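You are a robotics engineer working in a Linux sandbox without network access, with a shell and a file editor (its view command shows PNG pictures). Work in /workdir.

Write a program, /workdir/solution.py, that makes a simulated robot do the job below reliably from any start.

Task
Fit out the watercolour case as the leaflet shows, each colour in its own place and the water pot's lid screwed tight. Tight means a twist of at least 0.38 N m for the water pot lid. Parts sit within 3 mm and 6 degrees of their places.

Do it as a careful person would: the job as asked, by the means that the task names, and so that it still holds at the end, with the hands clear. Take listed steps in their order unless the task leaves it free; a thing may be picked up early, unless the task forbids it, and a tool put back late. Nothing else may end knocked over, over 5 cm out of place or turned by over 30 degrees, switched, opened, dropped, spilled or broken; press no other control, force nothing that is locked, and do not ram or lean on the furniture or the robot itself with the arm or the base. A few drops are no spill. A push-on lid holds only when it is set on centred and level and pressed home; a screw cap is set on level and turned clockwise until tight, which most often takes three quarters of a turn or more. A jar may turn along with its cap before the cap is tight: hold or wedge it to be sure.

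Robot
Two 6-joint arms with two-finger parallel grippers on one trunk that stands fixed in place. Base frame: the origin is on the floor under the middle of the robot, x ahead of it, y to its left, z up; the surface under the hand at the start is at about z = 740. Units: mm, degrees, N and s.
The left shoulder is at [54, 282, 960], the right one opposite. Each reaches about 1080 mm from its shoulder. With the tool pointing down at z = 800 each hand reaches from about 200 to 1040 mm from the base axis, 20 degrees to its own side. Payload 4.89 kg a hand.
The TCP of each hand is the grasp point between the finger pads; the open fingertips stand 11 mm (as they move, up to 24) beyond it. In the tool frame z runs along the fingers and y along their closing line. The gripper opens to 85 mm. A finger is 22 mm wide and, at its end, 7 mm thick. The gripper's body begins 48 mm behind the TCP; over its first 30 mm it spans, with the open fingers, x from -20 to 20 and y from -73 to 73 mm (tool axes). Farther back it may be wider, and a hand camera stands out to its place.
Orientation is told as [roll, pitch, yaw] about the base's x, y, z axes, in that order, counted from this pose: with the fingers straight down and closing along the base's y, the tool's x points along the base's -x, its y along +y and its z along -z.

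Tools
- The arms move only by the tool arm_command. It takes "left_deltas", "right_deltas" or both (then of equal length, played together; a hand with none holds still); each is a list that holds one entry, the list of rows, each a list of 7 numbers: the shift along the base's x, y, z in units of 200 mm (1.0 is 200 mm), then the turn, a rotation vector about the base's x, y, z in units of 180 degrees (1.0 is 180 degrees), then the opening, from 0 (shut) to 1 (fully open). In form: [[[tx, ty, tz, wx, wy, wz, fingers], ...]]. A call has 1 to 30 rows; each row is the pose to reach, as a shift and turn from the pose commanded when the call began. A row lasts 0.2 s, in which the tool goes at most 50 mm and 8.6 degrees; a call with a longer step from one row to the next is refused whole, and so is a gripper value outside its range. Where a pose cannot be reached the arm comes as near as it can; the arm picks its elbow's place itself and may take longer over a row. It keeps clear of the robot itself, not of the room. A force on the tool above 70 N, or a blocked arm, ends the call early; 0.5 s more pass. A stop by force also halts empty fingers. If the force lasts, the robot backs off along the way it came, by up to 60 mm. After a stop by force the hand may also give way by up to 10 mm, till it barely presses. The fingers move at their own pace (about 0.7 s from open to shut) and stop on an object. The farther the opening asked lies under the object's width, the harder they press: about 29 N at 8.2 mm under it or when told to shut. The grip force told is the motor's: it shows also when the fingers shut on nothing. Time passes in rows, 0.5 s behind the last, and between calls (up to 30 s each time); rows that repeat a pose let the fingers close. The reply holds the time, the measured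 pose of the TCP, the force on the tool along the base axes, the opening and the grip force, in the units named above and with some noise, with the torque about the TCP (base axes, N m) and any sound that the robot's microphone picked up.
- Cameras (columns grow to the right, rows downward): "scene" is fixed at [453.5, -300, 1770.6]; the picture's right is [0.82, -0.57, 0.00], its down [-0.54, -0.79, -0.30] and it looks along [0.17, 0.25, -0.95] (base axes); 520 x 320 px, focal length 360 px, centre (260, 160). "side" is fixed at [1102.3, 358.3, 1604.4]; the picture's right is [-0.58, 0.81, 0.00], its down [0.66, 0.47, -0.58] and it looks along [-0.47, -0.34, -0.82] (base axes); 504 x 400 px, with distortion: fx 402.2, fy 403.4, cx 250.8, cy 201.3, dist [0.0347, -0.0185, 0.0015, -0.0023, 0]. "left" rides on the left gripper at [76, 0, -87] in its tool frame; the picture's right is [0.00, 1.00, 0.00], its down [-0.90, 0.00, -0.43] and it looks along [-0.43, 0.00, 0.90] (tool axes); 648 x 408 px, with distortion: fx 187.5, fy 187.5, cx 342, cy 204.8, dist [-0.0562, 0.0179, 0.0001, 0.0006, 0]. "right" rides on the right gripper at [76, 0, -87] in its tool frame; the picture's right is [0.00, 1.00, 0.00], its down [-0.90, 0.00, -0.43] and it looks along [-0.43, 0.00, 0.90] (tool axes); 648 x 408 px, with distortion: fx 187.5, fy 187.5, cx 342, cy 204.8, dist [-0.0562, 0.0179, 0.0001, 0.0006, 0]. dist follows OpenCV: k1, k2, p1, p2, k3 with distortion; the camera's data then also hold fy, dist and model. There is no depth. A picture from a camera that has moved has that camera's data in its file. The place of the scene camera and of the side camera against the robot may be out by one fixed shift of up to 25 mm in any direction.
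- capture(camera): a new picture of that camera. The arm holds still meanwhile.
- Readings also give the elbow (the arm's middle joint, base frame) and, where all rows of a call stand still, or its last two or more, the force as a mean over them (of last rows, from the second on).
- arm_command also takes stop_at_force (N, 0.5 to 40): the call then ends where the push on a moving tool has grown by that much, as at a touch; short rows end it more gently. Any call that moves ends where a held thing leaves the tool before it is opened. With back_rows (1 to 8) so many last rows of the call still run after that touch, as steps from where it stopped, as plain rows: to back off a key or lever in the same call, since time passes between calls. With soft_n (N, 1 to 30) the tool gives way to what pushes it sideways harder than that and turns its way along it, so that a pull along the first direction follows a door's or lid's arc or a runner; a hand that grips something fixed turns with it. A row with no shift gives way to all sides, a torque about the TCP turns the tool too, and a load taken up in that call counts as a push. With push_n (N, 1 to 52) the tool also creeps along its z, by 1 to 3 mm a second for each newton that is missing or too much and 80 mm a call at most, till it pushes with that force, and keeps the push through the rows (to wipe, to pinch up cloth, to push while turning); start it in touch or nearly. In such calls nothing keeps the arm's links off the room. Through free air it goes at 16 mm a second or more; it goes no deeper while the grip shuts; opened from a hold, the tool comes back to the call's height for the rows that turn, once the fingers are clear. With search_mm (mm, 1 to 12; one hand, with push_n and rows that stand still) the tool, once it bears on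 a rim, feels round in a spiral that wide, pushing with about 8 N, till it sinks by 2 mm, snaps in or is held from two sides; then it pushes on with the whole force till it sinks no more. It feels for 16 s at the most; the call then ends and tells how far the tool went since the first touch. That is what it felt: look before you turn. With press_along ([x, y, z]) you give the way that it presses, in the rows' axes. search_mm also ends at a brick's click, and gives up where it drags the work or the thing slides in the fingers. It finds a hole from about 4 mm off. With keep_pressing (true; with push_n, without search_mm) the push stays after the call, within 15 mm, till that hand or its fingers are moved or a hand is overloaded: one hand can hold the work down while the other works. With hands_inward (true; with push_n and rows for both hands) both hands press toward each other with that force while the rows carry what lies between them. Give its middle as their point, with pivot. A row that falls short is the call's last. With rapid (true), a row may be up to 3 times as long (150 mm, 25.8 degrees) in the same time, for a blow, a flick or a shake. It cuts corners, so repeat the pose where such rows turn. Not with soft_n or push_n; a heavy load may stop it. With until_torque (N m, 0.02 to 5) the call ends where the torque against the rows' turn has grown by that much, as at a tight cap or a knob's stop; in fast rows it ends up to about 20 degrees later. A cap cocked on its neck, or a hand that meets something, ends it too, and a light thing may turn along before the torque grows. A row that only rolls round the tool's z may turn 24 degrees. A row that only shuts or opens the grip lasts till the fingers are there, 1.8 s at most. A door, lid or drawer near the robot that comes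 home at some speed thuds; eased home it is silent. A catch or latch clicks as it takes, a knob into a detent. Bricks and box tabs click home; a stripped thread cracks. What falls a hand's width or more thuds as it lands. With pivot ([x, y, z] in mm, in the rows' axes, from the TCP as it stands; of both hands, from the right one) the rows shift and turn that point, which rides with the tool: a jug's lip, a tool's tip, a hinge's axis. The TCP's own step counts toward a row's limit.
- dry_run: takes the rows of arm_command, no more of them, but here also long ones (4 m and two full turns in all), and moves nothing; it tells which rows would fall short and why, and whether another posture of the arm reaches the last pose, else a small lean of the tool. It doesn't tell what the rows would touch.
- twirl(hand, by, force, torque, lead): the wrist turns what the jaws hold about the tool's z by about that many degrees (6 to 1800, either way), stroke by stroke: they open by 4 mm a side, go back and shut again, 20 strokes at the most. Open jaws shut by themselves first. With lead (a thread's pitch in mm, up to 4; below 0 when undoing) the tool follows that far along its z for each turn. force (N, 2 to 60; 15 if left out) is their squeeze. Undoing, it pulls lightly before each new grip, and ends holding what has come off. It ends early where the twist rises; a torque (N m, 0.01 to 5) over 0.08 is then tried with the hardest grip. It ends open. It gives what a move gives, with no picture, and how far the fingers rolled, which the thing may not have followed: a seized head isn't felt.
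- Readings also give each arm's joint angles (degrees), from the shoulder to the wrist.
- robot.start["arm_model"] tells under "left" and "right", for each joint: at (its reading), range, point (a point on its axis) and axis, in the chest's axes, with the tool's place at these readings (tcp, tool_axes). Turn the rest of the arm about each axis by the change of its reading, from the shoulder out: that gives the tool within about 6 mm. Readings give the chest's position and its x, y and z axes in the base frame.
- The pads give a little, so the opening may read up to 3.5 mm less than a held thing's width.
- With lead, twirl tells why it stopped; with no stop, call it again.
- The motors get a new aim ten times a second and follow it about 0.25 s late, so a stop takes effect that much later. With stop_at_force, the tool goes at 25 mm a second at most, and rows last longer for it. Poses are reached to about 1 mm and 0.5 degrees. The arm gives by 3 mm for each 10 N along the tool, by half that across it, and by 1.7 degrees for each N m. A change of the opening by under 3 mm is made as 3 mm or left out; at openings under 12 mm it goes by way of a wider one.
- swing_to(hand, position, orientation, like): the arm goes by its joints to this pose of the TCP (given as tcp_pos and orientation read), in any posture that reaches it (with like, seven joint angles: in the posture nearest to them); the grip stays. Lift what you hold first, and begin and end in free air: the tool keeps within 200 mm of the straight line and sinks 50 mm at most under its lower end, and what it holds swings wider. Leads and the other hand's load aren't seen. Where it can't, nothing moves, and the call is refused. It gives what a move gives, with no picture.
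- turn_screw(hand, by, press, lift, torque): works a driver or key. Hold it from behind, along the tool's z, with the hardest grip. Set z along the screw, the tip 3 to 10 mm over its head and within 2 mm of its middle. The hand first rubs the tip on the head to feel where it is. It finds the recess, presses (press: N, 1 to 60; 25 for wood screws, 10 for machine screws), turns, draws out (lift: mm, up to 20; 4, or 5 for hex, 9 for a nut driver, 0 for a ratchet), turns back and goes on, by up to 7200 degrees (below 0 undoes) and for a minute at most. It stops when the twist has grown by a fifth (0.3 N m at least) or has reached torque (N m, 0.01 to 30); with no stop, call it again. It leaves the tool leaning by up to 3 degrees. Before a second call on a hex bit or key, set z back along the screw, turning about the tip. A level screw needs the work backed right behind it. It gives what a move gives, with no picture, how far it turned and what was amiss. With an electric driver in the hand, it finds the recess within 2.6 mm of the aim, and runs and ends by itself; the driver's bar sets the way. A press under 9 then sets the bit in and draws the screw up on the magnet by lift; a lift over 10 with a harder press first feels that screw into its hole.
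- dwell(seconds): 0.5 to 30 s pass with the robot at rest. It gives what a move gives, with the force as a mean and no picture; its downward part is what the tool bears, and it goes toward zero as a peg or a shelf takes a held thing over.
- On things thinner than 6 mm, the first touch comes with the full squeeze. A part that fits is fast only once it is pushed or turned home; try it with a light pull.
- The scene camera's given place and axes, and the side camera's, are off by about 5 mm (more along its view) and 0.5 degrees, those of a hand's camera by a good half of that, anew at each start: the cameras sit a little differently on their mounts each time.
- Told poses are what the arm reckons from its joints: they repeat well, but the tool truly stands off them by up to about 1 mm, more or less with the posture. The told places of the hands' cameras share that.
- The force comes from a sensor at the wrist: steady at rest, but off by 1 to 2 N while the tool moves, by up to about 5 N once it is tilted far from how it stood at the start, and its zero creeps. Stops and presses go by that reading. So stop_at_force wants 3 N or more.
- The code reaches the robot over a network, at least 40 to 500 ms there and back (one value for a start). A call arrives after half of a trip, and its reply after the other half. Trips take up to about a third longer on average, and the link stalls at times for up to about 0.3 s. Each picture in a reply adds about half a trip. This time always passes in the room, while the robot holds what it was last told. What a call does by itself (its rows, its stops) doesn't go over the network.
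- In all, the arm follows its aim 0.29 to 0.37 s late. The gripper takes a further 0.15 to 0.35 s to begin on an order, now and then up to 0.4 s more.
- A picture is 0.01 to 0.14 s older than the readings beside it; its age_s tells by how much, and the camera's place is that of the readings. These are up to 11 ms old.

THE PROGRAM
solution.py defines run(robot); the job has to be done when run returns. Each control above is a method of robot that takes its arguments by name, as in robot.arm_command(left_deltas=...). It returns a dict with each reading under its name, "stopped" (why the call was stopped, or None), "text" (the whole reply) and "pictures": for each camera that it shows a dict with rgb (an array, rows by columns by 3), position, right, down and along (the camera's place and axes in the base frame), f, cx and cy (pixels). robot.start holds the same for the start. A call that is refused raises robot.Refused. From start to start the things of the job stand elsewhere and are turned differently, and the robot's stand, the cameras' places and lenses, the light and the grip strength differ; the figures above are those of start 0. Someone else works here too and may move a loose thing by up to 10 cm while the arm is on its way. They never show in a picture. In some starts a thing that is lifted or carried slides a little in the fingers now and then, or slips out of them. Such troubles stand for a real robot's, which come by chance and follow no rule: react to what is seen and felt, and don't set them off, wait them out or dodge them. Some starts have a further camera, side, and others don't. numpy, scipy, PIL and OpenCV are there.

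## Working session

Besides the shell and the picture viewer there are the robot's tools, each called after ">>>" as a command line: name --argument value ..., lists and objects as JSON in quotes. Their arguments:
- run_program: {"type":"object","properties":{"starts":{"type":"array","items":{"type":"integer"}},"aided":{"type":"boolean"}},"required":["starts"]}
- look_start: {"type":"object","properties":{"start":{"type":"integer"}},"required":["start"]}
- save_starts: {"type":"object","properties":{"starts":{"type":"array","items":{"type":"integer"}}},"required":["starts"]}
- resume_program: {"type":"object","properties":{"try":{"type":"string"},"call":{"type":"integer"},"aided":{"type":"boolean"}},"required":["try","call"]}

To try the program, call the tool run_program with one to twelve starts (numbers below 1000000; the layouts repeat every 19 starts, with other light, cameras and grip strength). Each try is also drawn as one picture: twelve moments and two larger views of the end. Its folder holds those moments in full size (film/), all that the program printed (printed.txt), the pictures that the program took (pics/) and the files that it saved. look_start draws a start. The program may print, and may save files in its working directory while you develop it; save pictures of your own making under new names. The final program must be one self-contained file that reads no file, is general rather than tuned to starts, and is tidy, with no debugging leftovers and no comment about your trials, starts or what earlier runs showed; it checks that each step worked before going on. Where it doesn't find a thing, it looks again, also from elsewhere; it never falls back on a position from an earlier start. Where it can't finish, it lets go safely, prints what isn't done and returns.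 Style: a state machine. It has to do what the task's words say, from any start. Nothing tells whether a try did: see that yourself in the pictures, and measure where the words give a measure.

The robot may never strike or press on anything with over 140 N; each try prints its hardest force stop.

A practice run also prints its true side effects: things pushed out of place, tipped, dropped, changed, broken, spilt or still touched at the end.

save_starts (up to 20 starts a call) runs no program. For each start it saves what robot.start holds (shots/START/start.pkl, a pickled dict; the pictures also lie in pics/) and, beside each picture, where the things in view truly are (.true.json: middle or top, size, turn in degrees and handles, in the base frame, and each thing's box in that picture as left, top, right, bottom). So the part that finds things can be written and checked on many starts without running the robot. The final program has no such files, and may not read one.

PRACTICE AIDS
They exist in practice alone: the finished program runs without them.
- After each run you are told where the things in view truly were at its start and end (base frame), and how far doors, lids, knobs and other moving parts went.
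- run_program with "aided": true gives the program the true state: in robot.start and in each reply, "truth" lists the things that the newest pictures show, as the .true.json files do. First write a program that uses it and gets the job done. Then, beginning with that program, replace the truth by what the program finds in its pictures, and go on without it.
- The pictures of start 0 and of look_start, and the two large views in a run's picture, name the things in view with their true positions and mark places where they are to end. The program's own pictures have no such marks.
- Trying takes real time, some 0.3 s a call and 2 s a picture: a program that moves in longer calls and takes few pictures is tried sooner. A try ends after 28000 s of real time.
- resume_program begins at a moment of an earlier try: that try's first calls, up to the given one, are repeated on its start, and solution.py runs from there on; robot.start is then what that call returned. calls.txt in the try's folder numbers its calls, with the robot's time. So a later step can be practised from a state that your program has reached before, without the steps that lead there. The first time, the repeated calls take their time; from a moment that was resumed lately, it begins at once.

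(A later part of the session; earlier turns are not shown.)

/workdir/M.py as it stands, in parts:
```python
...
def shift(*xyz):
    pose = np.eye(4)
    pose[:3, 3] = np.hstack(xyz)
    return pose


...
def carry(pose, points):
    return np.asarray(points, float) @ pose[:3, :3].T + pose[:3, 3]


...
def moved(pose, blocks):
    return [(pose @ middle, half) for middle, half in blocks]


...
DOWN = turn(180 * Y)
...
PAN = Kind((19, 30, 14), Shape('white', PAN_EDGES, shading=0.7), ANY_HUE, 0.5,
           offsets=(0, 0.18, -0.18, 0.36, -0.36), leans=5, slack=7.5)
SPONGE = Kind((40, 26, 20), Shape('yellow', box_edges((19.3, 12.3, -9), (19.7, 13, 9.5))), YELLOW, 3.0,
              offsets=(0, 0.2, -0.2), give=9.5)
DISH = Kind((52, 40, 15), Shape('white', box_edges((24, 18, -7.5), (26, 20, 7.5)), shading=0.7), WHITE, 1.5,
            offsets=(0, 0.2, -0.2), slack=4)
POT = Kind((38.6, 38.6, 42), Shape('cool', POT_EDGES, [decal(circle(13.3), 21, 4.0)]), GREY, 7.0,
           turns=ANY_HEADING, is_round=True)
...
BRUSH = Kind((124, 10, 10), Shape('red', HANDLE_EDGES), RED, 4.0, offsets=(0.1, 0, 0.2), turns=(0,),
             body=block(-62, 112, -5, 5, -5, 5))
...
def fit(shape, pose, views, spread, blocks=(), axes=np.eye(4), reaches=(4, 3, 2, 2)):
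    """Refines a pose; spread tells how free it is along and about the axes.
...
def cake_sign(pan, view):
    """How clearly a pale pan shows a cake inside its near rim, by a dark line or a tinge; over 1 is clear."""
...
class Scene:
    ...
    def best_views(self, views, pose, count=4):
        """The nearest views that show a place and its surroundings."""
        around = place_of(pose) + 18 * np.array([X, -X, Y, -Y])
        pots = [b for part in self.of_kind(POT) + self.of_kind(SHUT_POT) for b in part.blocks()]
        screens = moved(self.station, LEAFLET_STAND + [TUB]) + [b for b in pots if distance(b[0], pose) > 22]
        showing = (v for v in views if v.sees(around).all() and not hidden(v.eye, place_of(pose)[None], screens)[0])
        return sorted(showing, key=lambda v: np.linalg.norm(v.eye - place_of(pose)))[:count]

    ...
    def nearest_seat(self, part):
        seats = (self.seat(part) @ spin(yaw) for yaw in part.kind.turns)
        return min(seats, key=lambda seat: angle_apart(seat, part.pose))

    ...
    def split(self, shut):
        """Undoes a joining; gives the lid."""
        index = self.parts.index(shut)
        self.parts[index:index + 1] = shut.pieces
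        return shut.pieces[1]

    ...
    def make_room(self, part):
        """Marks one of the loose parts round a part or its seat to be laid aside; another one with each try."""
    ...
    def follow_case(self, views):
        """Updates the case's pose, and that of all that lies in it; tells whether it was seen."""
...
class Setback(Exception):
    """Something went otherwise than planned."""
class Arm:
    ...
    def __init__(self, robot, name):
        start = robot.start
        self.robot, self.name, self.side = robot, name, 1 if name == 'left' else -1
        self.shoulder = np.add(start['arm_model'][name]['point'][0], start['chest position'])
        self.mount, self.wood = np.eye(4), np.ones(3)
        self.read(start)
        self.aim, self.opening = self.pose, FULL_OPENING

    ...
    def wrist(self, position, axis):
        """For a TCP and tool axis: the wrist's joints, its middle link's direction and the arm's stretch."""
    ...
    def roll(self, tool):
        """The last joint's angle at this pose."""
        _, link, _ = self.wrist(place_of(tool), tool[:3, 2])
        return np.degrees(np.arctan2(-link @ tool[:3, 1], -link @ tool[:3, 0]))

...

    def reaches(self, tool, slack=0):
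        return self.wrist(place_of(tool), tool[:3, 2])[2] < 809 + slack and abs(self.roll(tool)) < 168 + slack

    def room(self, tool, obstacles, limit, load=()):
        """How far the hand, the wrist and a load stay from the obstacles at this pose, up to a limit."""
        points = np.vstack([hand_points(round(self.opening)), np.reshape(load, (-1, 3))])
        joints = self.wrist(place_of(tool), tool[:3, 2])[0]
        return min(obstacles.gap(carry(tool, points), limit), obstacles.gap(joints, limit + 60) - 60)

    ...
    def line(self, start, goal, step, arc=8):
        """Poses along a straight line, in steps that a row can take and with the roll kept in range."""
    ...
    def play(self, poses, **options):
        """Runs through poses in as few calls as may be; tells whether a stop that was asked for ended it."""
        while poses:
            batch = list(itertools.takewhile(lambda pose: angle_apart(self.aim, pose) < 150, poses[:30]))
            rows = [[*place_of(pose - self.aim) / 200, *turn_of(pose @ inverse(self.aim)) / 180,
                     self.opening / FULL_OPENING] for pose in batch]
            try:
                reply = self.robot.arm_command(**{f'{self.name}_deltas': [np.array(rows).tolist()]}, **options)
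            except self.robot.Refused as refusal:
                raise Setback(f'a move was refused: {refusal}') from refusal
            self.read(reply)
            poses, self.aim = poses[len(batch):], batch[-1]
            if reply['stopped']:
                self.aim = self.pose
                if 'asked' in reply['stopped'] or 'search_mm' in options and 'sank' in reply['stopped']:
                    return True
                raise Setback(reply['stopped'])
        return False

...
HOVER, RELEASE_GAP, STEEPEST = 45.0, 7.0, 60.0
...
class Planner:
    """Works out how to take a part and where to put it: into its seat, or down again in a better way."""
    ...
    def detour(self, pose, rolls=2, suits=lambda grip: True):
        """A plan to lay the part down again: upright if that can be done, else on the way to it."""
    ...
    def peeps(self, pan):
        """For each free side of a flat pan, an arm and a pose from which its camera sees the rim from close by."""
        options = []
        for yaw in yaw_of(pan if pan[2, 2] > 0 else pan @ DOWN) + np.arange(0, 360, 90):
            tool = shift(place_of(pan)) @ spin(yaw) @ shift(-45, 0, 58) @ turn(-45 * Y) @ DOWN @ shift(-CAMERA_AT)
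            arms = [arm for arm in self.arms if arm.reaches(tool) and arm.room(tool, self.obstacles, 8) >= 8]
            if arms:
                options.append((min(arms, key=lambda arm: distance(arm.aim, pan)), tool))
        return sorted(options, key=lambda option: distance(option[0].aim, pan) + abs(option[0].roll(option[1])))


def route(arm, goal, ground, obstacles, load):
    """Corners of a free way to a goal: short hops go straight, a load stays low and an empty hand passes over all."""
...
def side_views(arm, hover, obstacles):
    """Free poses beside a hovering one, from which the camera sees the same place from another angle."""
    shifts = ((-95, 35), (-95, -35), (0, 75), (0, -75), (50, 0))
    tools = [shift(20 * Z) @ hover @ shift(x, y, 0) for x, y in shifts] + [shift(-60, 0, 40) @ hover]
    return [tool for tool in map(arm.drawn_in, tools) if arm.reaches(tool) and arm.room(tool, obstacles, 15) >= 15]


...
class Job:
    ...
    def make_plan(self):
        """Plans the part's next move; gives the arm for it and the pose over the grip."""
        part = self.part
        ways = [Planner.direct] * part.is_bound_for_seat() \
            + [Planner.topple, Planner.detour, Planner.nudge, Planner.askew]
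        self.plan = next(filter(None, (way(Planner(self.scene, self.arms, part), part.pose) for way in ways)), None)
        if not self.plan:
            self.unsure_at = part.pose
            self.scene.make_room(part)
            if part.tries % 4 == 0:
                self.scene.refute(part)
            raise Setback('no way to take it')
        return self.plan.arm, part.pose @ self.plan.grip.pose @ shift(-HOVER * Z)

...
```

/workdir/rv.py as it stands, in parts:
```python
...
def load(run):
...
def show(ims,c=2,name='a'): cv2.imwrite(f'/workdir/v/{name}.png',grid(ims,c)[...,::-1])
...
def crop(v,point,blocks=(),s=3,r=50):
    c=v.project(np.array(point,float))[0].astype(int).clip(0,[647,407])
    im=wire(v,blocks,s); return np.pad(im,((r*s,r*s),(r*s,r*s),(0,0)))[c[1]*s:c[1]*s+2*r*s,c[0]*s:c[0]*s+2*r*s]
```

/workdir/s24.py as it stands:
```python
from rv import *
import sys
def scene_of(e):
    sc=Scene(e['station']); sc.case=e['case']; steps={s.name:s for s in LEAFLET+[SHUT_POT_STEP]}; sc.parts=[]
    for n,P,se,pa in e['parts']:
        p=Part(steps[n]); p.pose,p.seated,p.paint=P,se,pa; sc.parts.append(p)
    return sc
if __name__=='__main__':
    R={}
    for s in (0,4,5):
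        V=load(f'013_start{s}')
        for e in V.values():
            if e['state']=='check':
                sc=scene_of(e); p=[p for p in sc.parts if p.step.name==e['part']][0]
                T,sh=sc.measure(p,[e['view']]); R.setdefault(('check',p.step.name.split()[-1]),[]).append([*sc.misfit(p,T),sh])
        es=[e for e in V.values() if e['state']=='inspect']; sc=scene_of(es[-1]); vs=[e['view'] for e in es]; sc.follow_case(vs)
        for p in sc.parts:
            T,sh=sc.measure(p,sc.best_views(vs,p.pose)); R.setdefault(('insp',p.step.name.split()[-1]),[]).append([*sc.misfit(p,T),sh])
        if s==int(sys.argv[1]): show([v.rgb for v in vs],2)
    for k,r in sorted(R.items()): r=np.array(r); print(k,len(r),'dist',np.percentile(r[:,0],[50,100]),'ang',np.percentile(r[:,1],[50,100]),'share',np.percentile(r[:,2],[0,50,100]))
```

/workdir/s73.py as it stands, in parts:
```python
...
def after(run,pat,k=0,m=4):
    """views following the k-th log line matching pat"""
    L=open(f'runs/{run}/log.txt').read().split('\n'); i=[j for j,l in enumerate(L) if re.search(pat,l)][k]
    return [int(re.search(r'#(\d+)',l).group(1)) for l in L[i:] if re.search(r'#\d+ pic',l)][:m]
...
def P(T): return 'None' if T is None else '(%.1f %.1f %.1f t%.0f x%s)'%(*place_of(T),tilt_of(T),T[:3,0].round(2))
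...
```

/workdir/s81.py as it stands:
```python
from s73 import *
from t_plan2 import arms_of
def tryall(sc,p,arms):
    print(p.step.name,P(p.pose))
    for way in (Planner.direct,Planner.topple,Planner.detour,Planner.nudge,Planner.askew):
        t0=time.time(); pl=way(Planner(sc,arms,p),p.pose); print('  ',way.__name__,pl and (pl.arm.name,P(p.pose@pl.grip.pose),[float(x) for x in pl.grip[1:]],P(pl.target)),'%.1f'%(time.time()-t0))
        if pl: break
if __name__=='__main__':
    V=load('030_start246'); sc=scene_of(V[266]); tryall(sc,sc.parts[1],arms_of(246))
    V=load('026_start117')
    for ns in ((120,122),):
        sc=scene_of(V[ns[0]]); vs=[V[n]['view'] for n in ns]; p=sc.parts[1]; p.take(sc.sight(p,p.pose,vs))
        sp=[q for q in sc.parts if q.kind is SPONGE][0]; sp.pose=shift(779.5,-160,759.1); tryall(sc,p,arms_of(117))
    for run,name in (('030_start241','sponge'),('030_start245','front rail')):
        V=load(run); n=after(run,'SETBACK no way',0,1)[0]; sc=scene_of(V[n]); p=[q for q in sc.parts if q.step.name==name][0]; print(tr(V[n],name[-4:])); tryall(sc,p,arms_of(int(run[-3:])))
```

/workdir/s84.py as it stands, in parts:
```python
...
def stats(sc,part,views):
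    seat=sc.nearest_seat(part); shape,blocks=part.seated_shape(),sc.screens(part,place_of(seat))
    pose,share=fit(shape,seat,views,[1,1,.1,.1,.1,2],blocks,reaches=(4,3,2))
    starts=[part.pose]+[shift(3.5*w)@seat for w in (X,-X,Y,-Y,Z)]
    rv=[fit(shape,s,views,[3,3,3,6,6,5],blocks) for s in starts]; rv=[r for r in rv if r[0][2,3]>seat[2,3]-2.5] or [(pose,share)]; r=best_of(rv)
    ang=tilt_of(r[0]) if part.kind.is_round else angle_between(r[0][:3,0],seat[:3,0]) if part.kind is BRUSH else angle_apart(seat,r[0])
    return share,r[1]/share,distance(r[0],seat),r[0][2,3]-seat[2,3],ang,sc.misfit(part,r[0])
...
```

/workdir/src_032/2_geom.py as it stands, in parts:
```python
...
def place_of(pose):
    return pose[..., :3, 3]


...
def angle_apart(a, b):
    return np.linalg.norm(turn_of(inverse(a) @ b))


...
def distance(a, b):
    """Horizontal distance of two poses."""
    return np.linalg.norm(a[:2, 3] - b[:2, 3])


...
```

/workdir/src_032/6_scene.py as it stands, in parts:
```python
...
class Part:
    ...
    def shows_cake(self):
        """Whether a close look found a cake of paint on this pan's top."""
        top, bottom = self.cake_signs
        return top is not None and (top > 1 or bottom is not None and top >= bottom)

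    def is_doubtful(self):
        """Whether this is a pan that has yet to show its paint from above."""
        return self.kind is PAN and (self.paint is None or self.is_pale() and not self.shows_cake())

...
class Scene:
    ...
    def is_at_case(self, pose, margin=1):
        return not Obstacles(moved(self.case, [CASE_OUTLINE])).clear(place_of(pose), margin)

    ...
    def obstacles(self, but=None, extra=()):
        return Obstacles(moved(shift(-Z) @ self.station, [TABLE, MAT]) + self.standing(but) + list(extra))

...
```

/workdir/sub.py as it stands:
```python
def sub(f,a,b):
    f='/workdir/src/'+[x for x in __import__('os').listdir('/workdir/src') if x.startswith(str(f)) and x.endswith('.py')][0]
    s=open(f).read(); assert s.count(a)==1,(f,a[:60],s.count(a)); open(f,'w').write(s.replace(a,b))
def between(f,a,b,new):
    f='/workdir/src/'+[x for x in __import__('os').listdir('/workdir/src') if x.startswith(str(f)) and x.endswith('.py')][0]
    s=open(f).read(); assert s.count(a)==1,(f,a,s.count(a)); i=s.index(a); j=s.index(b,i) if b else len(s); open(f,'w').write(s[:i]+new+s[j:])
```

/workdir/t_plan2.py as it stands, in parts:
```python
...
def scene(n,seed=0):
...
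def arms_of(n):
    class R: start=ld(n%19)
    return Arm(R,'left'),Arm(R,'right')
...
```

```bash
cd /workdir && export OMP_NUM_THREADS=1; python - <<'E'
from sub import *
sub(7,"        self.mount, self.wood = np.eye(4), np.ones(3)\n","        self.mount, self.wood, self.balks = np.eye(4), np.ones(3), []\n")
between(7,"    def reaches(self, tool, slack=0):","    def room(",'''    def reaches(self, tool, slack=0):
        """Whether a pose is neither too far nor too near; without slack, also unlike any that the arm fell short of."""
        balked = not slack and any(distance(tool, pose) < 30 and angle_apart(tool, pose) < 15 for pose in self.balks)
        stretch = self.wrist(place_of(tool), tool[:3, 2])[2]
        return 175 - 2 * slack < stretch < 809 + slack and abs(self.roll(tool)) < 168 + slack and not balked

''')
sub(7,"""            self.aim = self.pose
            raise Setback(f'the {self.name} arm fell short')""","""            self.aim = self.pose
            self.balks.append(goals[-1])
            raise Setback(f'the {self.name} arm fell short')""")
sub(9,"""            self.unsure_at = part.pose
            self.scene.make_room(part)
""","""            self.unsure_at, self.left.balks, self.right.balks = part.pose, [], []
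            self.scene.make_room(part)
""")
E
python mk.py; grep -n "def distance" -A3 src/2_geom.py; cat ctx.sh s73.py; ./ctx.sh 032_start270 "TEST DROP dish" 0 40 150 | grep -v " pan (\|rail ("; grep -c NOTSEATED runs/032_*/log.txt; grep NOTSEATED runs/032_*/log.txt | cut -c10-
```

```text
84:def distance(a, b):
85-    """Horizontal distance of two poses."""
86-    return np.linalg.norm(a[:2, 3] - b[:2, 3])
87-
#!/bin/bash
# ctx.sh RUN regex before after
grep -v " pic \|^ *[0-9.]*      [a-z]" runs/$1/log.txt | grep -B$3 -A$4 -E "$2" | sed 's/the commanded pose is now.*//' | cut -c1-${5:-190}
from s24 import *
import re
def after(run,pat,k=0,m=4):
    """views following the k-th log line matching pat"""
    L=open(f'runs/{run}/log.txt').read().split('\n'); i=[j for j,l in enumerate(L) if re.search(pat,l)][k]
    return [int(re.search(r'#(\d+)',l).group(1)) for l in L[i:] if re.search(r'#\d+ pic',l)][:m]
def tr(e,name): return [(t['centre'],t['tilt'],t['yaw']) for t in e['truth'] if name in t['name']]
def P(T): return 'None' if T is None else '(%.1f %.1f %.1f t%.0f x%s)'%(*place_of(T),tilt_of(T),T[:3,0].round(2))
if __name__=='__main__':
  ims=[]
  for s,k,name in ((212,0,'back rail'),(213,1,'front rail'),(215,0,'back rail'),(216,1,'front rail'),(217,0,'back rail'),(218,1,'front rail'),(219,1,'front rail')):
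    run=f'027_start{s}'; V=load(run); ns=after(run,'SETBACK (TEST|stopped)',k,5)
    e=V[ns[0]]; T=[t for t in tr(e,'rail') if t[0][2]>753.5 and t[1]>1] or tr(e,'rail'); print(s,ns,T,[P(p[1]) for p in V[ns[4]]['parts'] if p[0]==name])
    ims+=[crop(V[n]['view'],T[0][0],s=2,r=90) for n in (ns[0],ns[2])]
  show(ims,4)
 789.4 TEST DROP dish [-1.7 -4.2  0. ] -3
 789.4 recover dish cpu78
 790.5    #436 r 1  o52 [796.5, -102.5, 796.8] [-0.1, -0.2, 87.2] F [0.7, -0.5, 0.7] T [0.07, 0.11, -0.02] w 51.4 0.0  
 791.8    #437 r 2  o54 [796.5, -102.5, 796.8] [-0.1, -0.2, 87.2] F [0.4, -0.3, 0.5] T [0.05, 0.07, -0.03] w 54.8 0.0  
 793.9    #438 r 6  o54 [796.3, -102.6, 841.8] [-0.1, -0.2, 87.2] F [1.0, -0.4, -0.3] T [0.06, 0.15, -0.02] w 54.8 0.1  
 793.9 seek dish cpu78
 797.2    #439 r 12  o85 [797.6, -168.4, 851.6] [0.1, 0.1, 0.1] F [0.5, -0.1, -0.3] T [0.03, 0.1, -0.01] w 85.1 0.1  
 799.4    #441 r 4  o85 [797.3, -35.9, 851.2] [0.0, 0.1, 0.2] F [0.5, -0.6, 0.2] T [0.1, 0.08, -0.02] w 85.1 0.0  
 801.3    #443 r 3  o85 [877.8, -37.0, 851.3] [0.0, 0.1, 0.1] F [0.7, -0.2, 0.0] T [0.02, 0.11, -0.02] w 85.1 0.2  
 803.8    #445 r 5  o85 [907.3, -168.7, 851.4] [0.1, 0.1, 0.1] F [0.3, -0.1, 0.2] T [0.02, 0.07, -0.01] w 85.1 0.0  
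 803.8   case (815.4 -10.3 748.5|t0.0 y0.0) mounts [array([ 2.1, -1.2, -2.4]), array([ 1.5, -0.9, -1.1])]
 803.8 look dish cpu81
 810.9    #447 r 13  o54 [764.5, -6.3, 850.4] [0.1, 0.0, 89.4] F [0.8, -0.6, -0.1] T [0.1, 0.11, -0.02] w 54.4 0.0  
 813.0    #449 r 4  o54 [797.8, -102.5, 829.8] [0.0, 0.1, 89.4] F [1.0, -0.3, 0.1] T [0.05, 0.15, -0.02] w 54.4 0.0  
 813.0   seen (797.9 -101.3 764.1|t0.0 y89.1) 0.61 TRUE china mixing dish e[-0.1 -0.3 -2.9] t5 y89.0 plan right seat (797.9 -101.3 785.0|t0.0 h89.1) >
 813.0 take dish cpu82
 815.0    #451 r 2  o54 [797.5, -101.2, 819.8] [0.0, 0.2, 89.4] F [0.8, -0.5, 0.0] T [0.08, 0.12, 0.0] w 54.4 0.0  
 818.2    #452 r 12 {'stop_at_force': 6} o54 [798.4, -100.9, 785.5] [0.0, 0.2, 89.4] F [0.7, 0.0, 0.0] T [0.02, 0.12, 0.01] w 54.4 0.0  
 820.1    #453 r 2  o30 [798.3, -100.9, 785.7] [0.0, 0.2, 88.9] F [0.4, 0.1, 0.7] T [0.01, 0.11, 0.02] w 40.0 38.3  
 822.0    #454 r 5  o30 [798.3, -101.1, 816.7] [0.0, 0.2, 88.9] F [0.8, -0.1, -1.0] T [0.03, 0.13, -0.02] w 40.0 38.2  
 822.0 bring dish cpu82
 823.2    #455 r 2  o30 [798.6, -98.2, 810.5] [0.0, 0.2, 89.9] F [0.7, -0.6, -0.5] T [0.09, 0.11, -0.01] w 40.0 37.9  
 823.2   held TRUE china mixing dish e[ 0.6  0.7 -1.4] t5 y90.0 case (815.1 -9.9 748.5|t0.0 y0.0)
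 823.2 seat dish cpu82
 825.0    #457 r 2  o30 [798.0, -98.5, 803.6] [0.0, 0.2, 89.9] F [1.0, -0.4, -0.4] T [0.07, 0.15, 0.0] w 40.0 38.2  
 828.7    #458 r 14 {'stop_at_force': 4} o30 [798.3, -98.2, 785.8] [0.0, 0.1, 89.9] F [1.0, -0.4, 0.3] T [0.1, 0.12, 0.0] w 40.0 37.9 stopped in row 1
 828.7   height 0.9
 830.4    #459 r 2  o47 [798.3, -98.3, 785.8] [0.0, 0.1, 90.4] F [0.7, -0.5, -0.2] T [0.09, 0.12, 0.01] w 46.6 0.0  
 832.4    #460 r 6  o47 [798.4, -98.4, 830.2] [-0.1, 0.1, 90.4] F [0.6, -0.3, -0.6] T [0.06, 0.08, -0.01] w 46.6 0.0  
 832.4 check dish cpu82
 832.4 look water pot cpu82
 835.5    #462 r 8  o53 [781.2, -386.8, 867.9] [-0.6, -15.4, 91.8] F [1.0, 0.1, -0.6] T [0.04, 0.15, 0.02] w 52.9 0.1  
 837.6    #464 r 4  o53 [819.8, -477.4, 822.8] [-0.5, -15.5, 91.8] F [0.9, 0.0, -0.6] T [0.03, 0.15, 0.01] w 52.9 0.0  
 837.6   seen (820.4 -461.5 764.5|t15.8 y8.8) 0.86  plan right seat (820.4 -465.8 779.5|t15.8 h83.8) > (861.2 -124.2 793.1|t0.0 h0.0) w39/53
 837.6 take water pot cpu82
 839.6    #466 r 3  o53 [820.1, -474.9, 813.0] [1.8, -15.7, 83.6] F [0.8, -0.1, -0.2] T [0.05, 0.1, 0.04] w 52.9 0.0  
 842.9    #467 r 12 {'stop_at_force': 6} o53 [820.3, -466.1, 779.4] [1.8, -15.7, 83.6] F [0.8, 0.2, -0.5] T [0.01, 0.14, 0.02] w 52.9 0.0  
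 845.4    #468 r 2  o29 [820.3, -466.2, 779.2] [1.8, -15.8, 83.1] F [0.8, -0.1, -0.2] T [0.04, 0.14, 0.03] w 36.3 43.3  
 847.2    #469 r 5  o29 [820.2, -466.3, 811.2] [1.8, -15.7, 83.1] F [0.8, -0.2, -0.7] T [0.07, 0.15, 0.02] w 36.3 43.9  
 847.2 bring water pot cpu82
 851.3    #470 r 16  o29 [862.2, -123.8, 818.9] [0.5, -0.2, 0.2] F [0.8, -0.6, -0.4] T [0.1, 0.13, 0.0] w 36.3 44.4  
runs/032_start270/log.txt:1
runs/032_start271/log.txt:1
runs/032_start272/log.txt:1
runs/032_start273/log.txt:1
runs/032_start274/log.txt:0
runs/032_start275/log.txt:3
runs/032_start276/log.txt:2
runs/032_start277/log.txt:0
runs/032_start278/log.txt:3
runs/032_start279/log.txt:0
start270/log.txt: 215.8   NOTSEATED back rail 2
start271/log.txt: 266.3   NOTSEATED back rail 2
start272/log.txt: 853.0   NOTSEATED sponge 3
start273/log.txt:1036.5   NOTSEATED red pan 3
start275/log.txt: 893.9   NOTSEATED sponge 3
start275/log.txt: 952.3   NOTSEATED sponge 2
start275/log.txt:1030.4   NOTSEATED red pan 4
start276/log.txt: 746.5   NOTSEATED sponge 3
start276/log.txt: 864.8   NOTSEATED sponge 4
start278/log.txt:1058.5   NOTSEATED sponge 3
start278/log.txt:1070.9   NOTSEATED sponge 4
start278/log.txt:1088.8   NOTSEATED sponge 4
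```

```bash
cd /workdir && export OMP_NUM_THREADS=1; cat > s86.py <<'E'
from s73 import *
from s84 import stats
ims=[]
for n in range(270,280):
    if n==271: continue
    V=load('032_start%d'%n); ks=sorted(V)[-4:]; vs=[V[k]['view'] for k in ks]; sc=scene_of(V[ks[0]]); sc.follow_case(sc.best_views(vs,sc.case))
    T={t['name']+str(np.round(t['centre'],-1)):t for k in ks for t in V[k]['truth']}
    print(n,[(t['name'][:12],t['tilt']) for t in T.values() if t['tilt'] and t['centre'][2]>760],end=' ')
    for p in sc.parts:
        if p.kind in (DISH,SPONGE,POT,BRUSH) and p.pose is not None:
            near=sc.best_views(vs,p.pose); p.pose=sc.nearest_seat(p); print(p.step.name[:5],np.round(stats(sc,p,near),1),end=' ')
    print()
    ims.append(crop(vs[0],carry(sc.case,[20,-85,15]),s=3,r=70))
show(ims,3)
E
python s86.py; ./ctx.sh 032_start273 "TEST DROP white" 0 150 200 | grep -v "#[0-9]"
```

```text
270 [('china mixing', 4)] spong [ 0.6  1.2  1.2 -1.8  1.2  0.4] dish [0.7 1.2 0.5 1.5 2.8 0.7] water [0.8 1.  0.6 0.2 0.4 0.2] brush [0.9 1.1 0.4 1.6 1.6 0.7] 
272 [] spong [ 0.4  1.4  1.5 -1.3  4.6  0.5] dish [ 0.7  1.1  0.4 -0.8  1.3  0.3] water [0.5 1.5 0.5 1.2 4.8 0.7] brush [0.8 1.2 3.1 2.4 1.4 1. ] 
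273 [] spong [0.5 1.2 1.9 2.1 9.9 1.4] dish [0.8 1.  1.3 0.5 0.8 0.4] water [0.7 1.  0.8 0.2 0.1 0.3] brush [0.8 1.1 1.  2.  1.6 0.8] 
274 [] spong [0.6 1.2 1.5 1.1 6.4 0.9] dish [ 0.8  1.   0.6 -0.7  1.7  0.4] water [ 0.8  1.   0.5 -0.4  0.8  0.2] brush [0.8 1.1 0.8 1.6 1.6 0.6] 
275 [] spong [0.6 1.1 1.  1.  8.5 1. ] dish [0.5 1.2 1.  0.2 1.5 0.4] water [0.6 1.1 0.7 0.1 0.8 0.2] brush [0.4 1.2 3.9 2.  1.9 1.3] 
276 [] spong [0.6 1.1 1.1 0.5 6.8 0.5] dish [ 0.8  1.1  0.6 -0.2  1.1  0.3] water [ 0.7  1.   0.9 -0.5  0.3  0.3] brush [0.7 1.1 0.7 1.6 1.7 0.6] 
277 [] spong [0.5 1.4 1.7 1.5 3.7 0.6] dish [ 0.8  1.   0.3 -0.1  1.6  0.4] water [0.8 1.  0.4 0.2 0.5 0.1] brush [0.8 1.1 3.3 1.3 1.8 1.1] 
278 [('white paint ', 180)] spong [ 0.6  1.3  1.9  1.8 12.3  1.8] dish [ 0.7  1.1  0.4 -0.7  1.3  0.3] water [ 0.7  1.   1.2 -0.5  0.3  0.4] brush [0.7 1.1 0.6 3.2 2.1 1.3] 
279 [] spong [ 0.6  1.2  0.3 -1.5  3.1  0.2] dish [ 0.7  1.1  0.1 -0.5  1.1  0.3] water [ 0.8  1.   0.6 -0.1  0.5  0.2] brush [0.9 1.1 2.3 1.2 1.4 0.8] 
 327.9 TEST DROP white pan [ 2.  -3.4  0. ] 3
 327.9 recover white pan cpu29
 332.4 seek white pan cpu29
 341.4   case (665.0 -9.5 749.1|t0.0 y0.0) mounts [array([ 3.4, -0.3,  5.5]), array([0.9, 0.5, 2.9])]
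 341.4 look white pan cpu34
 341.4   SETBACK no way to take it
 341.4 recover white pan cpu57
 341.4 seek white pan cpu57
 377.8   case (664.8 -9.4 749.1|t0.0 y-0.0) mounts [array([ 3.4, -0.3,  5.5]), array([0.9, 0.5, 2.9])]
 377.8 look white pan cpu62
 377.8   SETBACK no way to take it
 377.8 recover white pan cpu85
 377.8 seek white pan cpu85
 413.3   case (664.7 -9.4 749.1|t0.0 y0.0) mounts [array([ 3.4, -0.3,  5.5]), array([0.9, 0.5, 2.9])]
 413.3 look white pan cpu89
 413.3   SETBACK no way to take it
 413.3 recover white pan cpu112
 413.3 seek white pan cpu112
 447.7   case (664.8 -9.5 749.1|t0.0 y0.0) mounts [array([ 3.4, -0.3,  5.5]), array([0.9, 0.5, 2.9])]
 447.7 look white pan cpu117
 447.7   SETBACK no way to take it
 447.7 recover white pan cpu140
 447.7 seek white pan cpu140
 483.0   case (664.9 -9.5 749.1|t0.0 y0.1) mounts [array([ 3.4, -0.3,  5.5]), array([0.9, 0.5, 2.9])]
 483.0 look white pan cpu144
 493.8   seen (706.9 -16.9 764.1|t0.0 y89.9) 0.66  plan left lay (706.9 -34.1 786.3|t25.0 h89.9) > (687.7 242.8 778.3|t25.0 h0.0) w30/44
 493.8 peep white pan cpu145
 509.9   shadows [None, None]
 509.9 look white pan cpu145
 509.9   SETBACK no way to take it
 509.9 recover white pan cpu170
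 509.9 seek white pan cpu170
 549.3   case (665.1 -10.4 749.1|t0.0 y-0.1) mounts [array([ 3.4, -0.3,  5.5]), array([0.9, 0.5, 2.9])]
 549.3 look white pan cpu175
 558.1   seen (709.7 110.3 767.1|t0.0 y90.6) 0.71 TRUE white paint pan e[-0.3  0.3  0.1] t0 y90.0 plan right lay (709.7 110.3 790.8|t0.0 h0.6) > (530.0 -219.2 779.8|t0.0 h0.0) w19/33
 558.1 peep white pan cpu175
 562.8   shadows [np.float32(5.583996), None]
 562.8 look white pan cpu175
 567.7   seen (710.2 110.0 767.1|t0.0 y89.9) 0.74 TRUE white paint pan e[0.2 0.  0.1] t0 y90.0 plan right seat (710.2 110.0 790.1|t0.0 h89.9) > (710.2 110.0 790.1|t0.0 h89.9) w30/44
 567.7 look yellow pan cpu175
 576.8   seen (561.1 343.1 756.1|t0.0 y5.4) 0.59 TRUE yellow paint pan e[0.1 0.1 0.1] t0 y6.0 plan left seat (561.1 343.1 779.1|t0.0 h5.4) > (710.2 84.0 790.1|t0.0 h-90.1) w30/44
 576.8 take yellow pan cpu176
 585.3 bring yellow pan cpu176
 589.5   held TRUE yellow paint pan e[ 0.3 -1.  -0.4] t0 y-90.0 case (665.3 -9.6 749.1|t0.0 y0.1)
 592.8 TEST DROP yellow pan [3.3 3.2 0. ] -7
 592.8 recover yellow pan cpu176
 597.9 seek yellow pan cpu176
 607.4   case (664.8 -9.6 749.1|t0.0 y-0.0) mounts [array([ 3.4, -0.3,  5.5]), array([0.9, 0.5, 2.9])]
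 607.4 look yellow pan cpu181
 618.0   seen (710.3 85.0 767.3|t18.7 y81.3) 0.79 TRUE yellow paint pan e[ 0.3 -0.  -1.7] t19 y-98.0 plan left lay (709.1 81.5 791.5|t8.7 h81.2) > (709.1 242.8 780.3|t10.0 h0.0) w30/44
 618.0 take yellow pan cpu182
 627.1 bring yellow pan cpu182
 630.8 lay yellow pan cpu182
 635.8   height -1.6
 639.5 look yellow pan cpu182
 644.6   seen (704.2 243.1 756.1|t0.0 y-0.3) 0.70 TRUE yellow paint pan e[-0.8  0.1  0.1] t0 y180.0 plan left seat (704.2 243.1 779.1|t0.0 h-0.3) > (709.8 84.9 790.1|t0.0 h-90.0) w30/44
 644.6 take yellow pan cpu182
 653.3 bring yellow pan cpu182
 657.2   held TRUE yellow paint pan e[-0.5  0.5  0.5] t0 y90.0 case (664.8 -9.7 749.1|t0.0 y-0.0)
 657.2 seat yellow pan cpu182
 662.5   height 0.4
 666.3 check yellow pan cpu182
 666.3 look orange pan cpu182
 672.6   seen (663.0 408.9 756.1|t0.0 y30.2) 0.70 TRUE orange paint pan e[-0.  -0.1  0.1] t0 y30.0 plan left seat (663.0 408.9 779.1|t0.0 h-149.8) > (709.8 58.8 790.1|t0.0 h-90.0) w30/44
 672.6 take orange pan cpu183
 681.3 bring orange pan cpu183
```

View /workdir/v/a.png

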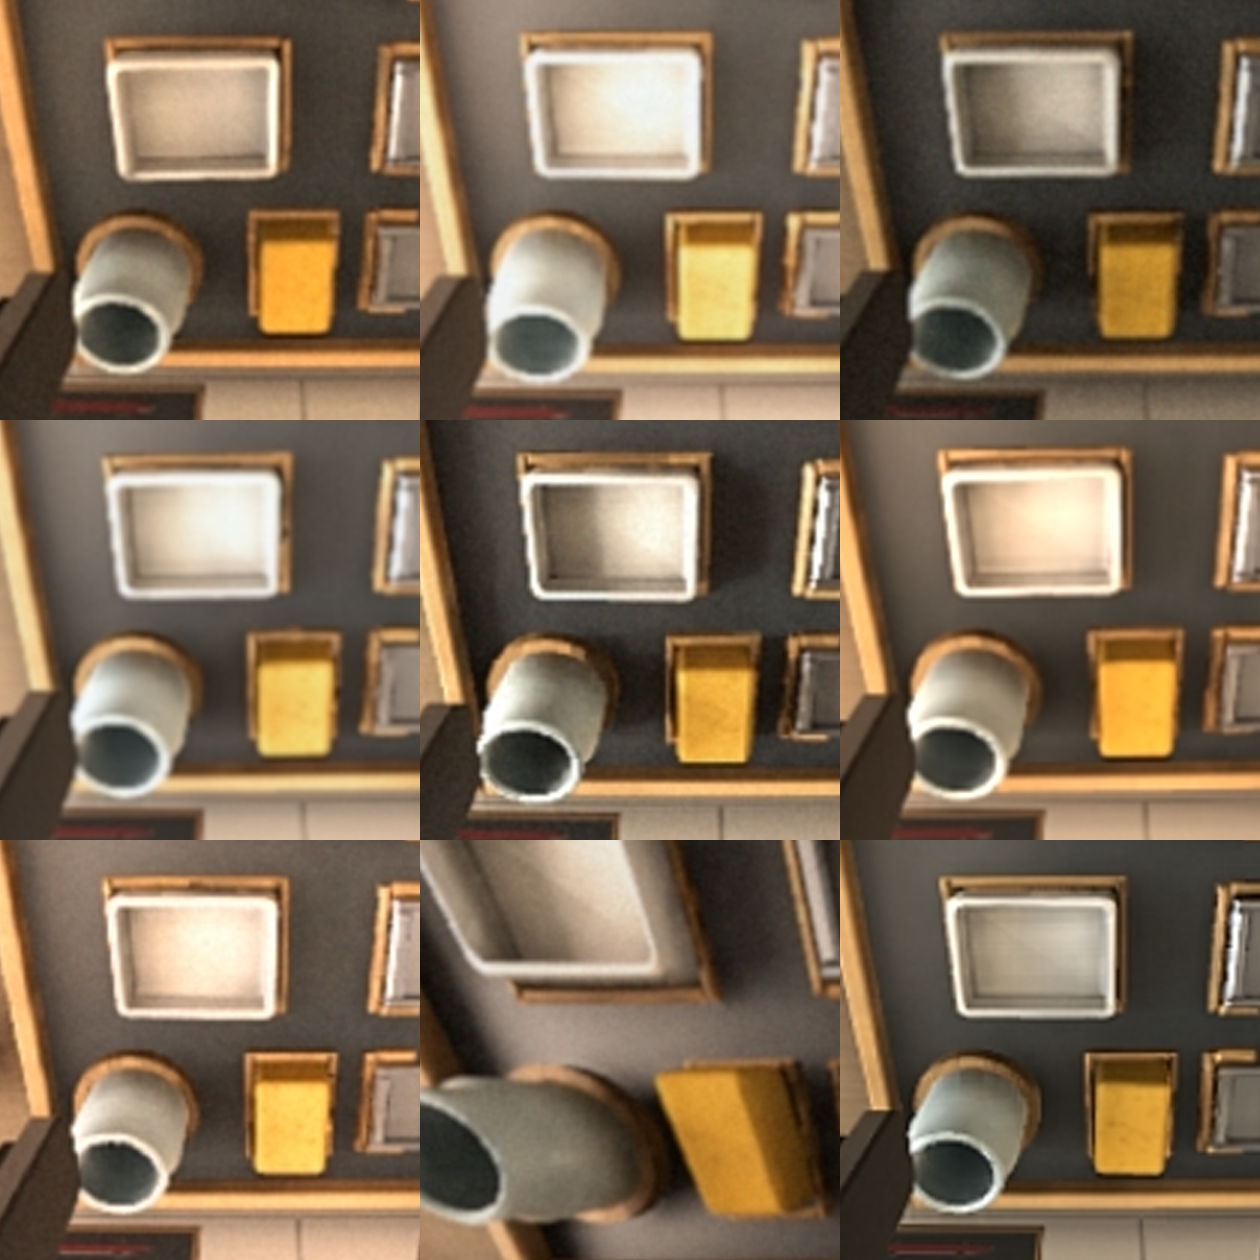

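```bash
cd /workdir && export OMP_NUM_THREADS=1; grep -v "#[0-9]" runs/032_start278/log.txt | grep -i -A1 "white\|shadows" | grep -v "^--\|  yellow pan (" | cut -c1-220 | head -70;  ./ctx.sh 032_start278 "NOTSEATED sponge" 0 12 200 | grep -v "#[0-9]"
```

```text
  92.7      white pan (667.6 163.8 756.4|t0.0 y-1.0) 0.64 ? 
 144.6      white pan (668.7 163.6 756.4|t0.0 y-0.7) 0.73 ? 
 182.6      white pan (668.6 163.5 756.4|t0.0 y-0.7) 0.72 ? 
 182.6 look white pan cpu22
 189.7   seen (667.6 163.7 756.4|t0.0 y-1.1) 0.89 TRUE white paint pan e[-0.4 -0.3  0.4] t0 y-1.0 plan right lay (667.6 163.7 779.4|t0.0 h-1.1) > (679.6 192.8 779.3|t0.0 h30.1) w30/44
 189.7 peep white pan cpu22
 192.5   shadows [np.float32(6.9769444), None]
 192.5 look beige pan cpu22
 201.8   shadows [np.float32(3.3433573), None]
 201.8 look white pan cpu23
 207.9   seen (667.7 163.9 756.4|t0.0 y-0.8) 0.82 TRUE white paint pan e[-0.3 -0.1  0.4] t0 y-1.0 plan right seat (667.7 163.9 779.4|t0.0 h-0.8) > (710.6 60.0 790.4|t0.0 h89.8) w30/44
 207.9 take white pan cpu23
 215.8 bring white pan cpu23
 220.0   held TRUE white paint pan e[ 0.4 -0.2  0.5] t0 y89.0 case (664.3 -60.1 749.4|t0.0 y-0.4)
 223.1 TEST DROP white pan [ 1.6 -2.5  0. ] -4
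 223.1 recover white pan cpu23
 227.2 seek white pan cpu23
 240.2   case (665.5 -60.0 749.4|t0.0 y0.3) mounts [array([-1.3,  0.3,  9. ]), array([ 1. ,  0.8, -4.5])]
 240.2      white pan (708.2 60.2 767.4|t0.0 y90.4) 0.52 ? 
 240.2 look white pan cpu28
 248.7   seen (708.5 59.9 767.4|t0.0 y89.7) 0.73 TRUE white paint pan e[-0.5 -0.1  0.4] t0 y89.0 plan left lay (708.5 59.9 791.1|t0.0 h-0.3) > (679.6 192.8 780.0|t0.0 h0.1) w19/33
 248.7 peep white pan cpu28
 261.3   shadows [None, np.float32(0.5895287)]
 261.3 look white pan cpu28
 269.1   seen (709.0 59.9 767.4|t180.0 y121.4) 0.73 TRUE white paint pan e[ 0.  -0.1  0.4] t0 y89.0 plan left lay (709.0 59.9 790.4|t0.0 h89.0) > (679.6 192.8 779.3|t0.0 h0.1) w30/44
 269.1 take white pan cpu34
 280.3 bring white pan cpu34
 284.1 lay white pan cpu34
 288.8   height 0.4
 292.3 look white pan cpu34
 296.9   seen (679.2 192.4 756.4|t180.0 y151.3) 0.70 TRUE white paint pan e[0.2 0.4 0.4] t0 y0.0 plan left lay (669.4 192.3 777.3|t25.0 h0.3) > (679.6 174.0 773.1|t55.0 h-89.9) w30/44
 296.9 take white pan cpu36
 305.6 bring white pan cpu36
 310.8 lay white pan cpu36
 315.6   height -0.1
 319.1 look white pan cpu36
 325.1   seen (679.6 190.9 758.9|t90.0 y-89.0) 0.71 TRUE white paint pan e[-0.4 -0.1  0.9] t90 y104.0 plan left lay (679.4 198.8 780.5|t20.0 h-89.0) > (679.6 175.2 773.9|t50.0 h-89.9) w30/44
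 325.1 take white pan cpu36
 333.3 bring white pan cpu36
 337.3 lay white pan cpu36
 342.2   height -0.4
 345.7 look white pan cpu36
 350.5   seen (679.7 188.9 756.4|t0.0 y-90.0) 0.78 TRUE white paint pan e[ 0.7 -1.1  0.4] t180 y90.0 plan left lay (679.7 188.9 779.4|t0.0 h-90.0) > (679.6 192.8 779.3|t0.0 h0.1) w30/44
 350.5 peep white pan cpu37
 367.5   shadows [np.float32(0.5995434), np.float32(0.5895287)]
 367.5 look white pan cpu37
 372.1   seen (678.9 189.4 756.4|t0.0 y-90.3) 0.67 TRUE white paint pan e[-0.1 -0.6  0.4] t180 y90.0 plan left seat (678.9 189.4 779.4|t0.0 h89.7) > (709.8 60.7 790.4|t0.0 h90.3) w30/44
 372.1 take white pan cpu37
 380.4 bring white pan cpu37
 382.7   held TRUE white paint pan e[ 0.  -0.3 -0. ] t180 y91.0 case (665.3 -61.0 749.4|t0.0 y0.3)
 382.7 seat white pan cpu37
 387.6   height -0.2
 390.9 check white pan cpu37
 390.9 look yellow pan cpu37
 424.2      white pan (709.5 60.6 767.4|t0.0 y-89.7) 0.67  S
 520.1      white pan (709.8 60.1 767.4|t0.0 y-89.7) 0.67  S
 597.6      white pan (709.5 60.2 767.4|t0.0 y-89.7) 0.67  S
 676.7      white pan (709.2 60.2 767.4|t0.0 y-90.1) 0.67  S
 736.5      white pan (709.4 61.1 767.4|t0.0 y-89.9) 0.67  S
 793.3      white pan (709.2 60.5 767.4|t0.0 y-89.6) 0.67  S
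 835.9      white pan (708.9 60.7 767.4|t0.0 y-89.6) 0.67  S
 921.5      white pan (709.9 60.2 767.4|t0.0 y-90.1) 0.67  S
1042.1      white pan (709.4 60.1 767.4|t0.0 y-90.0) 0.67  S
1058.5      white pan (709.9 60.4 767.4|t0.0 y-90.2) 0.67  S
1070.9      white pan (709.9 60.3 767.4|t0.0 y-90.1) 0.67  S
1088.8      white pan (709.9 60.2 767.4|t0.0 y-90.2) 0.67  S
1058.5   NOTSEATED sponge 3
1058.5   case (664.6 -60.0 749.4|t0.0 y-0.2) mounts [array([-1.3,  0.3,  9. ]), array([ 1. ,  0.8, -4.5])]
1058.5 look sponge cpu101
1063.0   seen (710.4 -116.4 767.4|t0.0 y-0.2) 0.66  plan right seat (700.6 -116.3 788.1|t5.0 h-0.2) > (700.6 -116.3 788.1|t5.0 h-0.2) w26/40
1063.0 seek sponge cpu102
1070.9   NOTSEATED sponge 4
1070.9   case (664.6 -60.1 749.4|t0.0 y-0.1) mounts [array([-1.3,  0.3,  9. ]), array([ 1. ,  0.8, -4.5])]
1070.9 look sponge cpu103
1075.7   seen (709.2 -116.0 769.0|t13.0 y0.2) 0.71  plan right seat (713.8 -116.4 789.2|t13.0 h0.2) > (710.4 -116.5 788.2|t0.0 h-0.1) w26/40
1075.7 look sponge cpu103
1079.0   seen (710.4 -116.5 767.4|t0.0 y179.9) 0.75  plan right seat (710.4 -116.5 788.2|t0.0 h179.9) > (710.4 -116.5 788.2|t0.0 h-0.1) w26/40
1079.0 seek sponge cpu103
--
1088.8   NOTSEATED sponge 4
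1088.8   case (664.6 -60.1 749.4|t0.0 y-0.2) mounts [array([-1.3,  0.3,  9. ]), array([ 1. ,  0.8, -4.5])]
1088.8 look sponge cpu104
1093.4   seen (710.5 -116.6 767.4|t0.0 y179.8) 0.69  plan right seat (698.8 -116.5 787.9|t10.0 h-0.1) > (698.8 -116.5 787.9|t10.0 h-0.1) w26/40
```

```bash
cd /workdir && export OMP_NUM_THREADS=1; grep -h "shadows" runs/02[5-9]*/log.txt runs/03*/log.txt | sed 's/np.float[0-9]*(//g; s/)//g' | python -c "
import sys,numpy as np
R=[eval(l.split('shadows')[1]) for l in sys.stdin]
print(len(R),'tops alone',np.sort([r[0] for r in R if r[0] is not None and r[1] is None]).round(1)[:25])
print([tuple(None if x is None else round(x,2) for x in r) for r in R if r[1] is not None or r[0] is None])"; python - <<'E'
from s73 import *
V=load('032_start278'); ns=after('032_start278','peep white',1,4); ns2=after('032_start278','peep white',2,4)
ims=[]
for n in ns+ns2:
    e=V[n]; p=[q for q in e['parts'] if q[0]=='white pan'][0][1]; v=e['view']
    pose,share=fit(PAN.shape,p,[v],[1,1,.01,.01,.01,2],reaches=(6,4,3)); print(n,e['state'],round(share,2),round(float(cake_sign(pose,v)),2),P(pose))
    ims.append(crop(v,place_of(p),moved(pose,PAN.body),s=3,r=50))
show(ims,4)
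E
```

```text
112 tops alone [1.5 1.6 2.1 2.1 2.3 2.4 2.5 2.9 2.9 2.9 3.1 3.1 3.2 3.3 3.4 3.5 3.6 3.7
 3.7 3.8 4.  4.1 4.3 4.3 4.4]
[(None, 0.09), (None, 0.37), (None, 0.45), (None, 0.41), (None, 0.27), (7.52, 0.27), (None, 0.17), (None, 0.7), (None, 0.5), (None, 0.51), (None, 0.4), (None, 0.47), (None, 0.86), (12.6, 0.86), (None, None), (None, 0.59), (0.6, 0.59)]
161 peep 0.37 0.46 (709.1 59.1 767.4 t0 x[-0.01  1.   -0.  ])
164 peep 0.37 0.59 (708.9 60.2 767.4 t0 x[ 0.01  1.   -0.  ])
166 look 0.7 0.0 (709.4 59.8 767.4 t180 x[-0.01 -1.    0.  ])
168 look 0.8 0.13 (708.7 59.9 767.4 t180 x[-0. -1. -0.])
209 peep 0.38 0.05 (680.5 189.5 756.4 t0 x[ 0.01 -1.   -0.  ])
211 peep 0.51 0.03 (678.9 190.1 756.4 t0 x[ 0.01 -1.    0.  ])
214 peep 0.49 0.6 (679.7 188.8 756.4 t0 x[ 0.01 -1.   -0.  ])
216 look 0.58 0.02 (679.8 189.6 756.4 t0 x[-0. -1. -0.])
```

View /workdir/v/a.png

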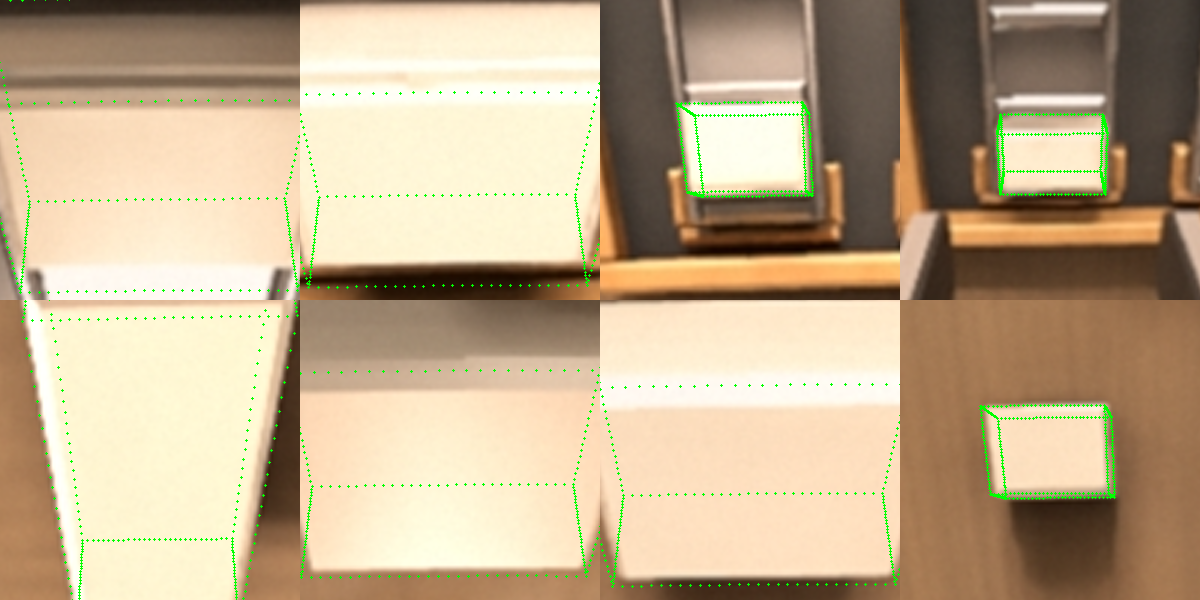

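```bash
cd /workdir && export OMP_NUM_THREADS=1; python - <<'E'
from sub import *
sub(6,'''        """Whether a close look found a cake of paint on this pan's top."""''','''        """Whether a close look found a cake of paint on this pan's top; after many tries the likelier face will do."""''')
sub(6,"(top > 1 or bottom is not None and top >= bottom)","(top > 1 or bottom is not None and top >= bottom and self.tries > 8)")
sub(8,'''        """For each free side of a flat pan, an arm and a pose from which its camera sees the rim from close by."""
        options = []
''','''        """For each free side of a flat pan outside the case, an arm and a pose that show its rim from close by."""
        if self.scene.is_at_case(pan):
            return []
        options = []
''')
E
python mk.py; sed -n '/def turn_over/,/^class/p' src/6_scene.py; cat > s87.py <<'E'
from s73 import *
from s81 import tryall
from t_plan2 import arms_of
# pale pan in its seat: is there a plan to lay it on the mat?
for run,k in (('032_start278',1),('032_start273',2)):
    V=load(run); n=after(run,'peep white',k,1)[0]; sc=scene_of(V[n]); p=sc.parts[2]; p.cake_signs=[None,None]; arms=arms_of(int(run[-3:]))
    print(run,P(p.pose),p.is_doubtful(),Planner(sc,arms,p).peeps(p.pose)); t0=time.time(); pl=Planner(sc,arms,p).detour(p.pose); print(pl and (pl.arm.name,P(pl.target),pl.grip[1:]),time.time()-t0)
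# the pose at which the arm met the body
V=load('032_start271'); n=max(V); sc=scene_of(V[n]); p=sc.parts[2]; arms=arms_of(271); arms[0].aim=V[n]['tool']; arms[1].aim=shift(480,-520,1050)@DOWN
pl=Planner(sc,arms,p).detour(p.pose); a=pl.arm; a.opening=pl.grip.opening; hover=p.pose@pl.grip.pose@shift(-HOVER*Z); st=lambda T:round(a.wrist(place_of(T),T[:3,2])[2])
print(a.name,P(hover),st(hover),[(P(t),st(t)) for t in side_views(a,hover,sc.obstacles())])
for goal in side_views(a,hover,sc.obstacles())[:1]+[hover]:
    way=route(a,goal,749,sc.obstacles(),()); print([min(st(q) for q in a.line(x,y,20)) for x,y in zip([a.aim]+way,way)]); a.aim=goal
E
python s87.py; (timeout 500 python t_plan2.py 'range(0,10)' '[1]' > o1.txt 2>&1 &  timeout 500 python t_plan2.py 'range(10,19)' '[1]' > o2.txt 2>&1; wait; cat o1.txt o2.txt)
```

```text
    def turn_over(self):
        self.pose, self.paint, self.cake_signs = self.pose @ turn(180 * Y), None, self.cake_signs[::-1]


class Scene:
032_start278 (708.5 59.9 767.4 t0 x[ 0.  1. -0.]) True []
('left', '(679.6 192.8 756.3 t0 x[-0.  1. -0.])', (np.float64(19.0), np.float64(33.0))) 0.2989315986633301
032_start273 (709.7 110.3 767.1 t0 x[-0.01  1.    0.  ]) True []
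('left', '(704.9 242.8 756.1 t0 x[-0.87  0.5  -0.  ])', (np.float64(30.0), np.float64(44.0))) 0.18172883987426758
left (493.1 421.1 811.1 t155 x[0.9  0.09 0.42]) 214 [('(485.4 495.7 831.1 t155 x[0.9  0.09 0.42])', 216), ('(538.2 425.7 852.2 t155 x[0.9  0.09 0.42])', 270)]
[216]
[214, 214]
0 [764. -60.]: front r:FAIL(4s) 5s
1 [ 715. -159.]: 1s
2 [716. -10.]: 1s
3 [715.  41.]: 1s
4 [816. -11.]: 0s
5 [715.  -9.]: 1s
6 [815.  40.]: 1s
7 [666.  -9.]: 1s
8 [815.  41.]: 1s
9 [ 715. -159.]: 1s
10 [665.  40.]: sponge:r[0>0 w40+14 t0>0]r[0>0 w26+14] 1s
11 [715.  41.]: 1s
12 [666. -59.]: blue pa:l[0>0 w19+14 E3.0 t0>0]NUDGEl[0>0 w19+14 t0>0]l[0>0 w30+14](3s) sponge:r[0>0 w40+14 t0>0]r[0>0 w26+14] 4s
13 [ 815. -160.]: sponge:r[5>30 w40+14 t29>0]r[0>0 w26+14] 1s
14 [815.  -9.]: 1s
15 [665. -59.]: 1s
16 [ 815. -109.]: 2s
17 [715. -10.]: 1s
18 [715.  40.]: 1s
```

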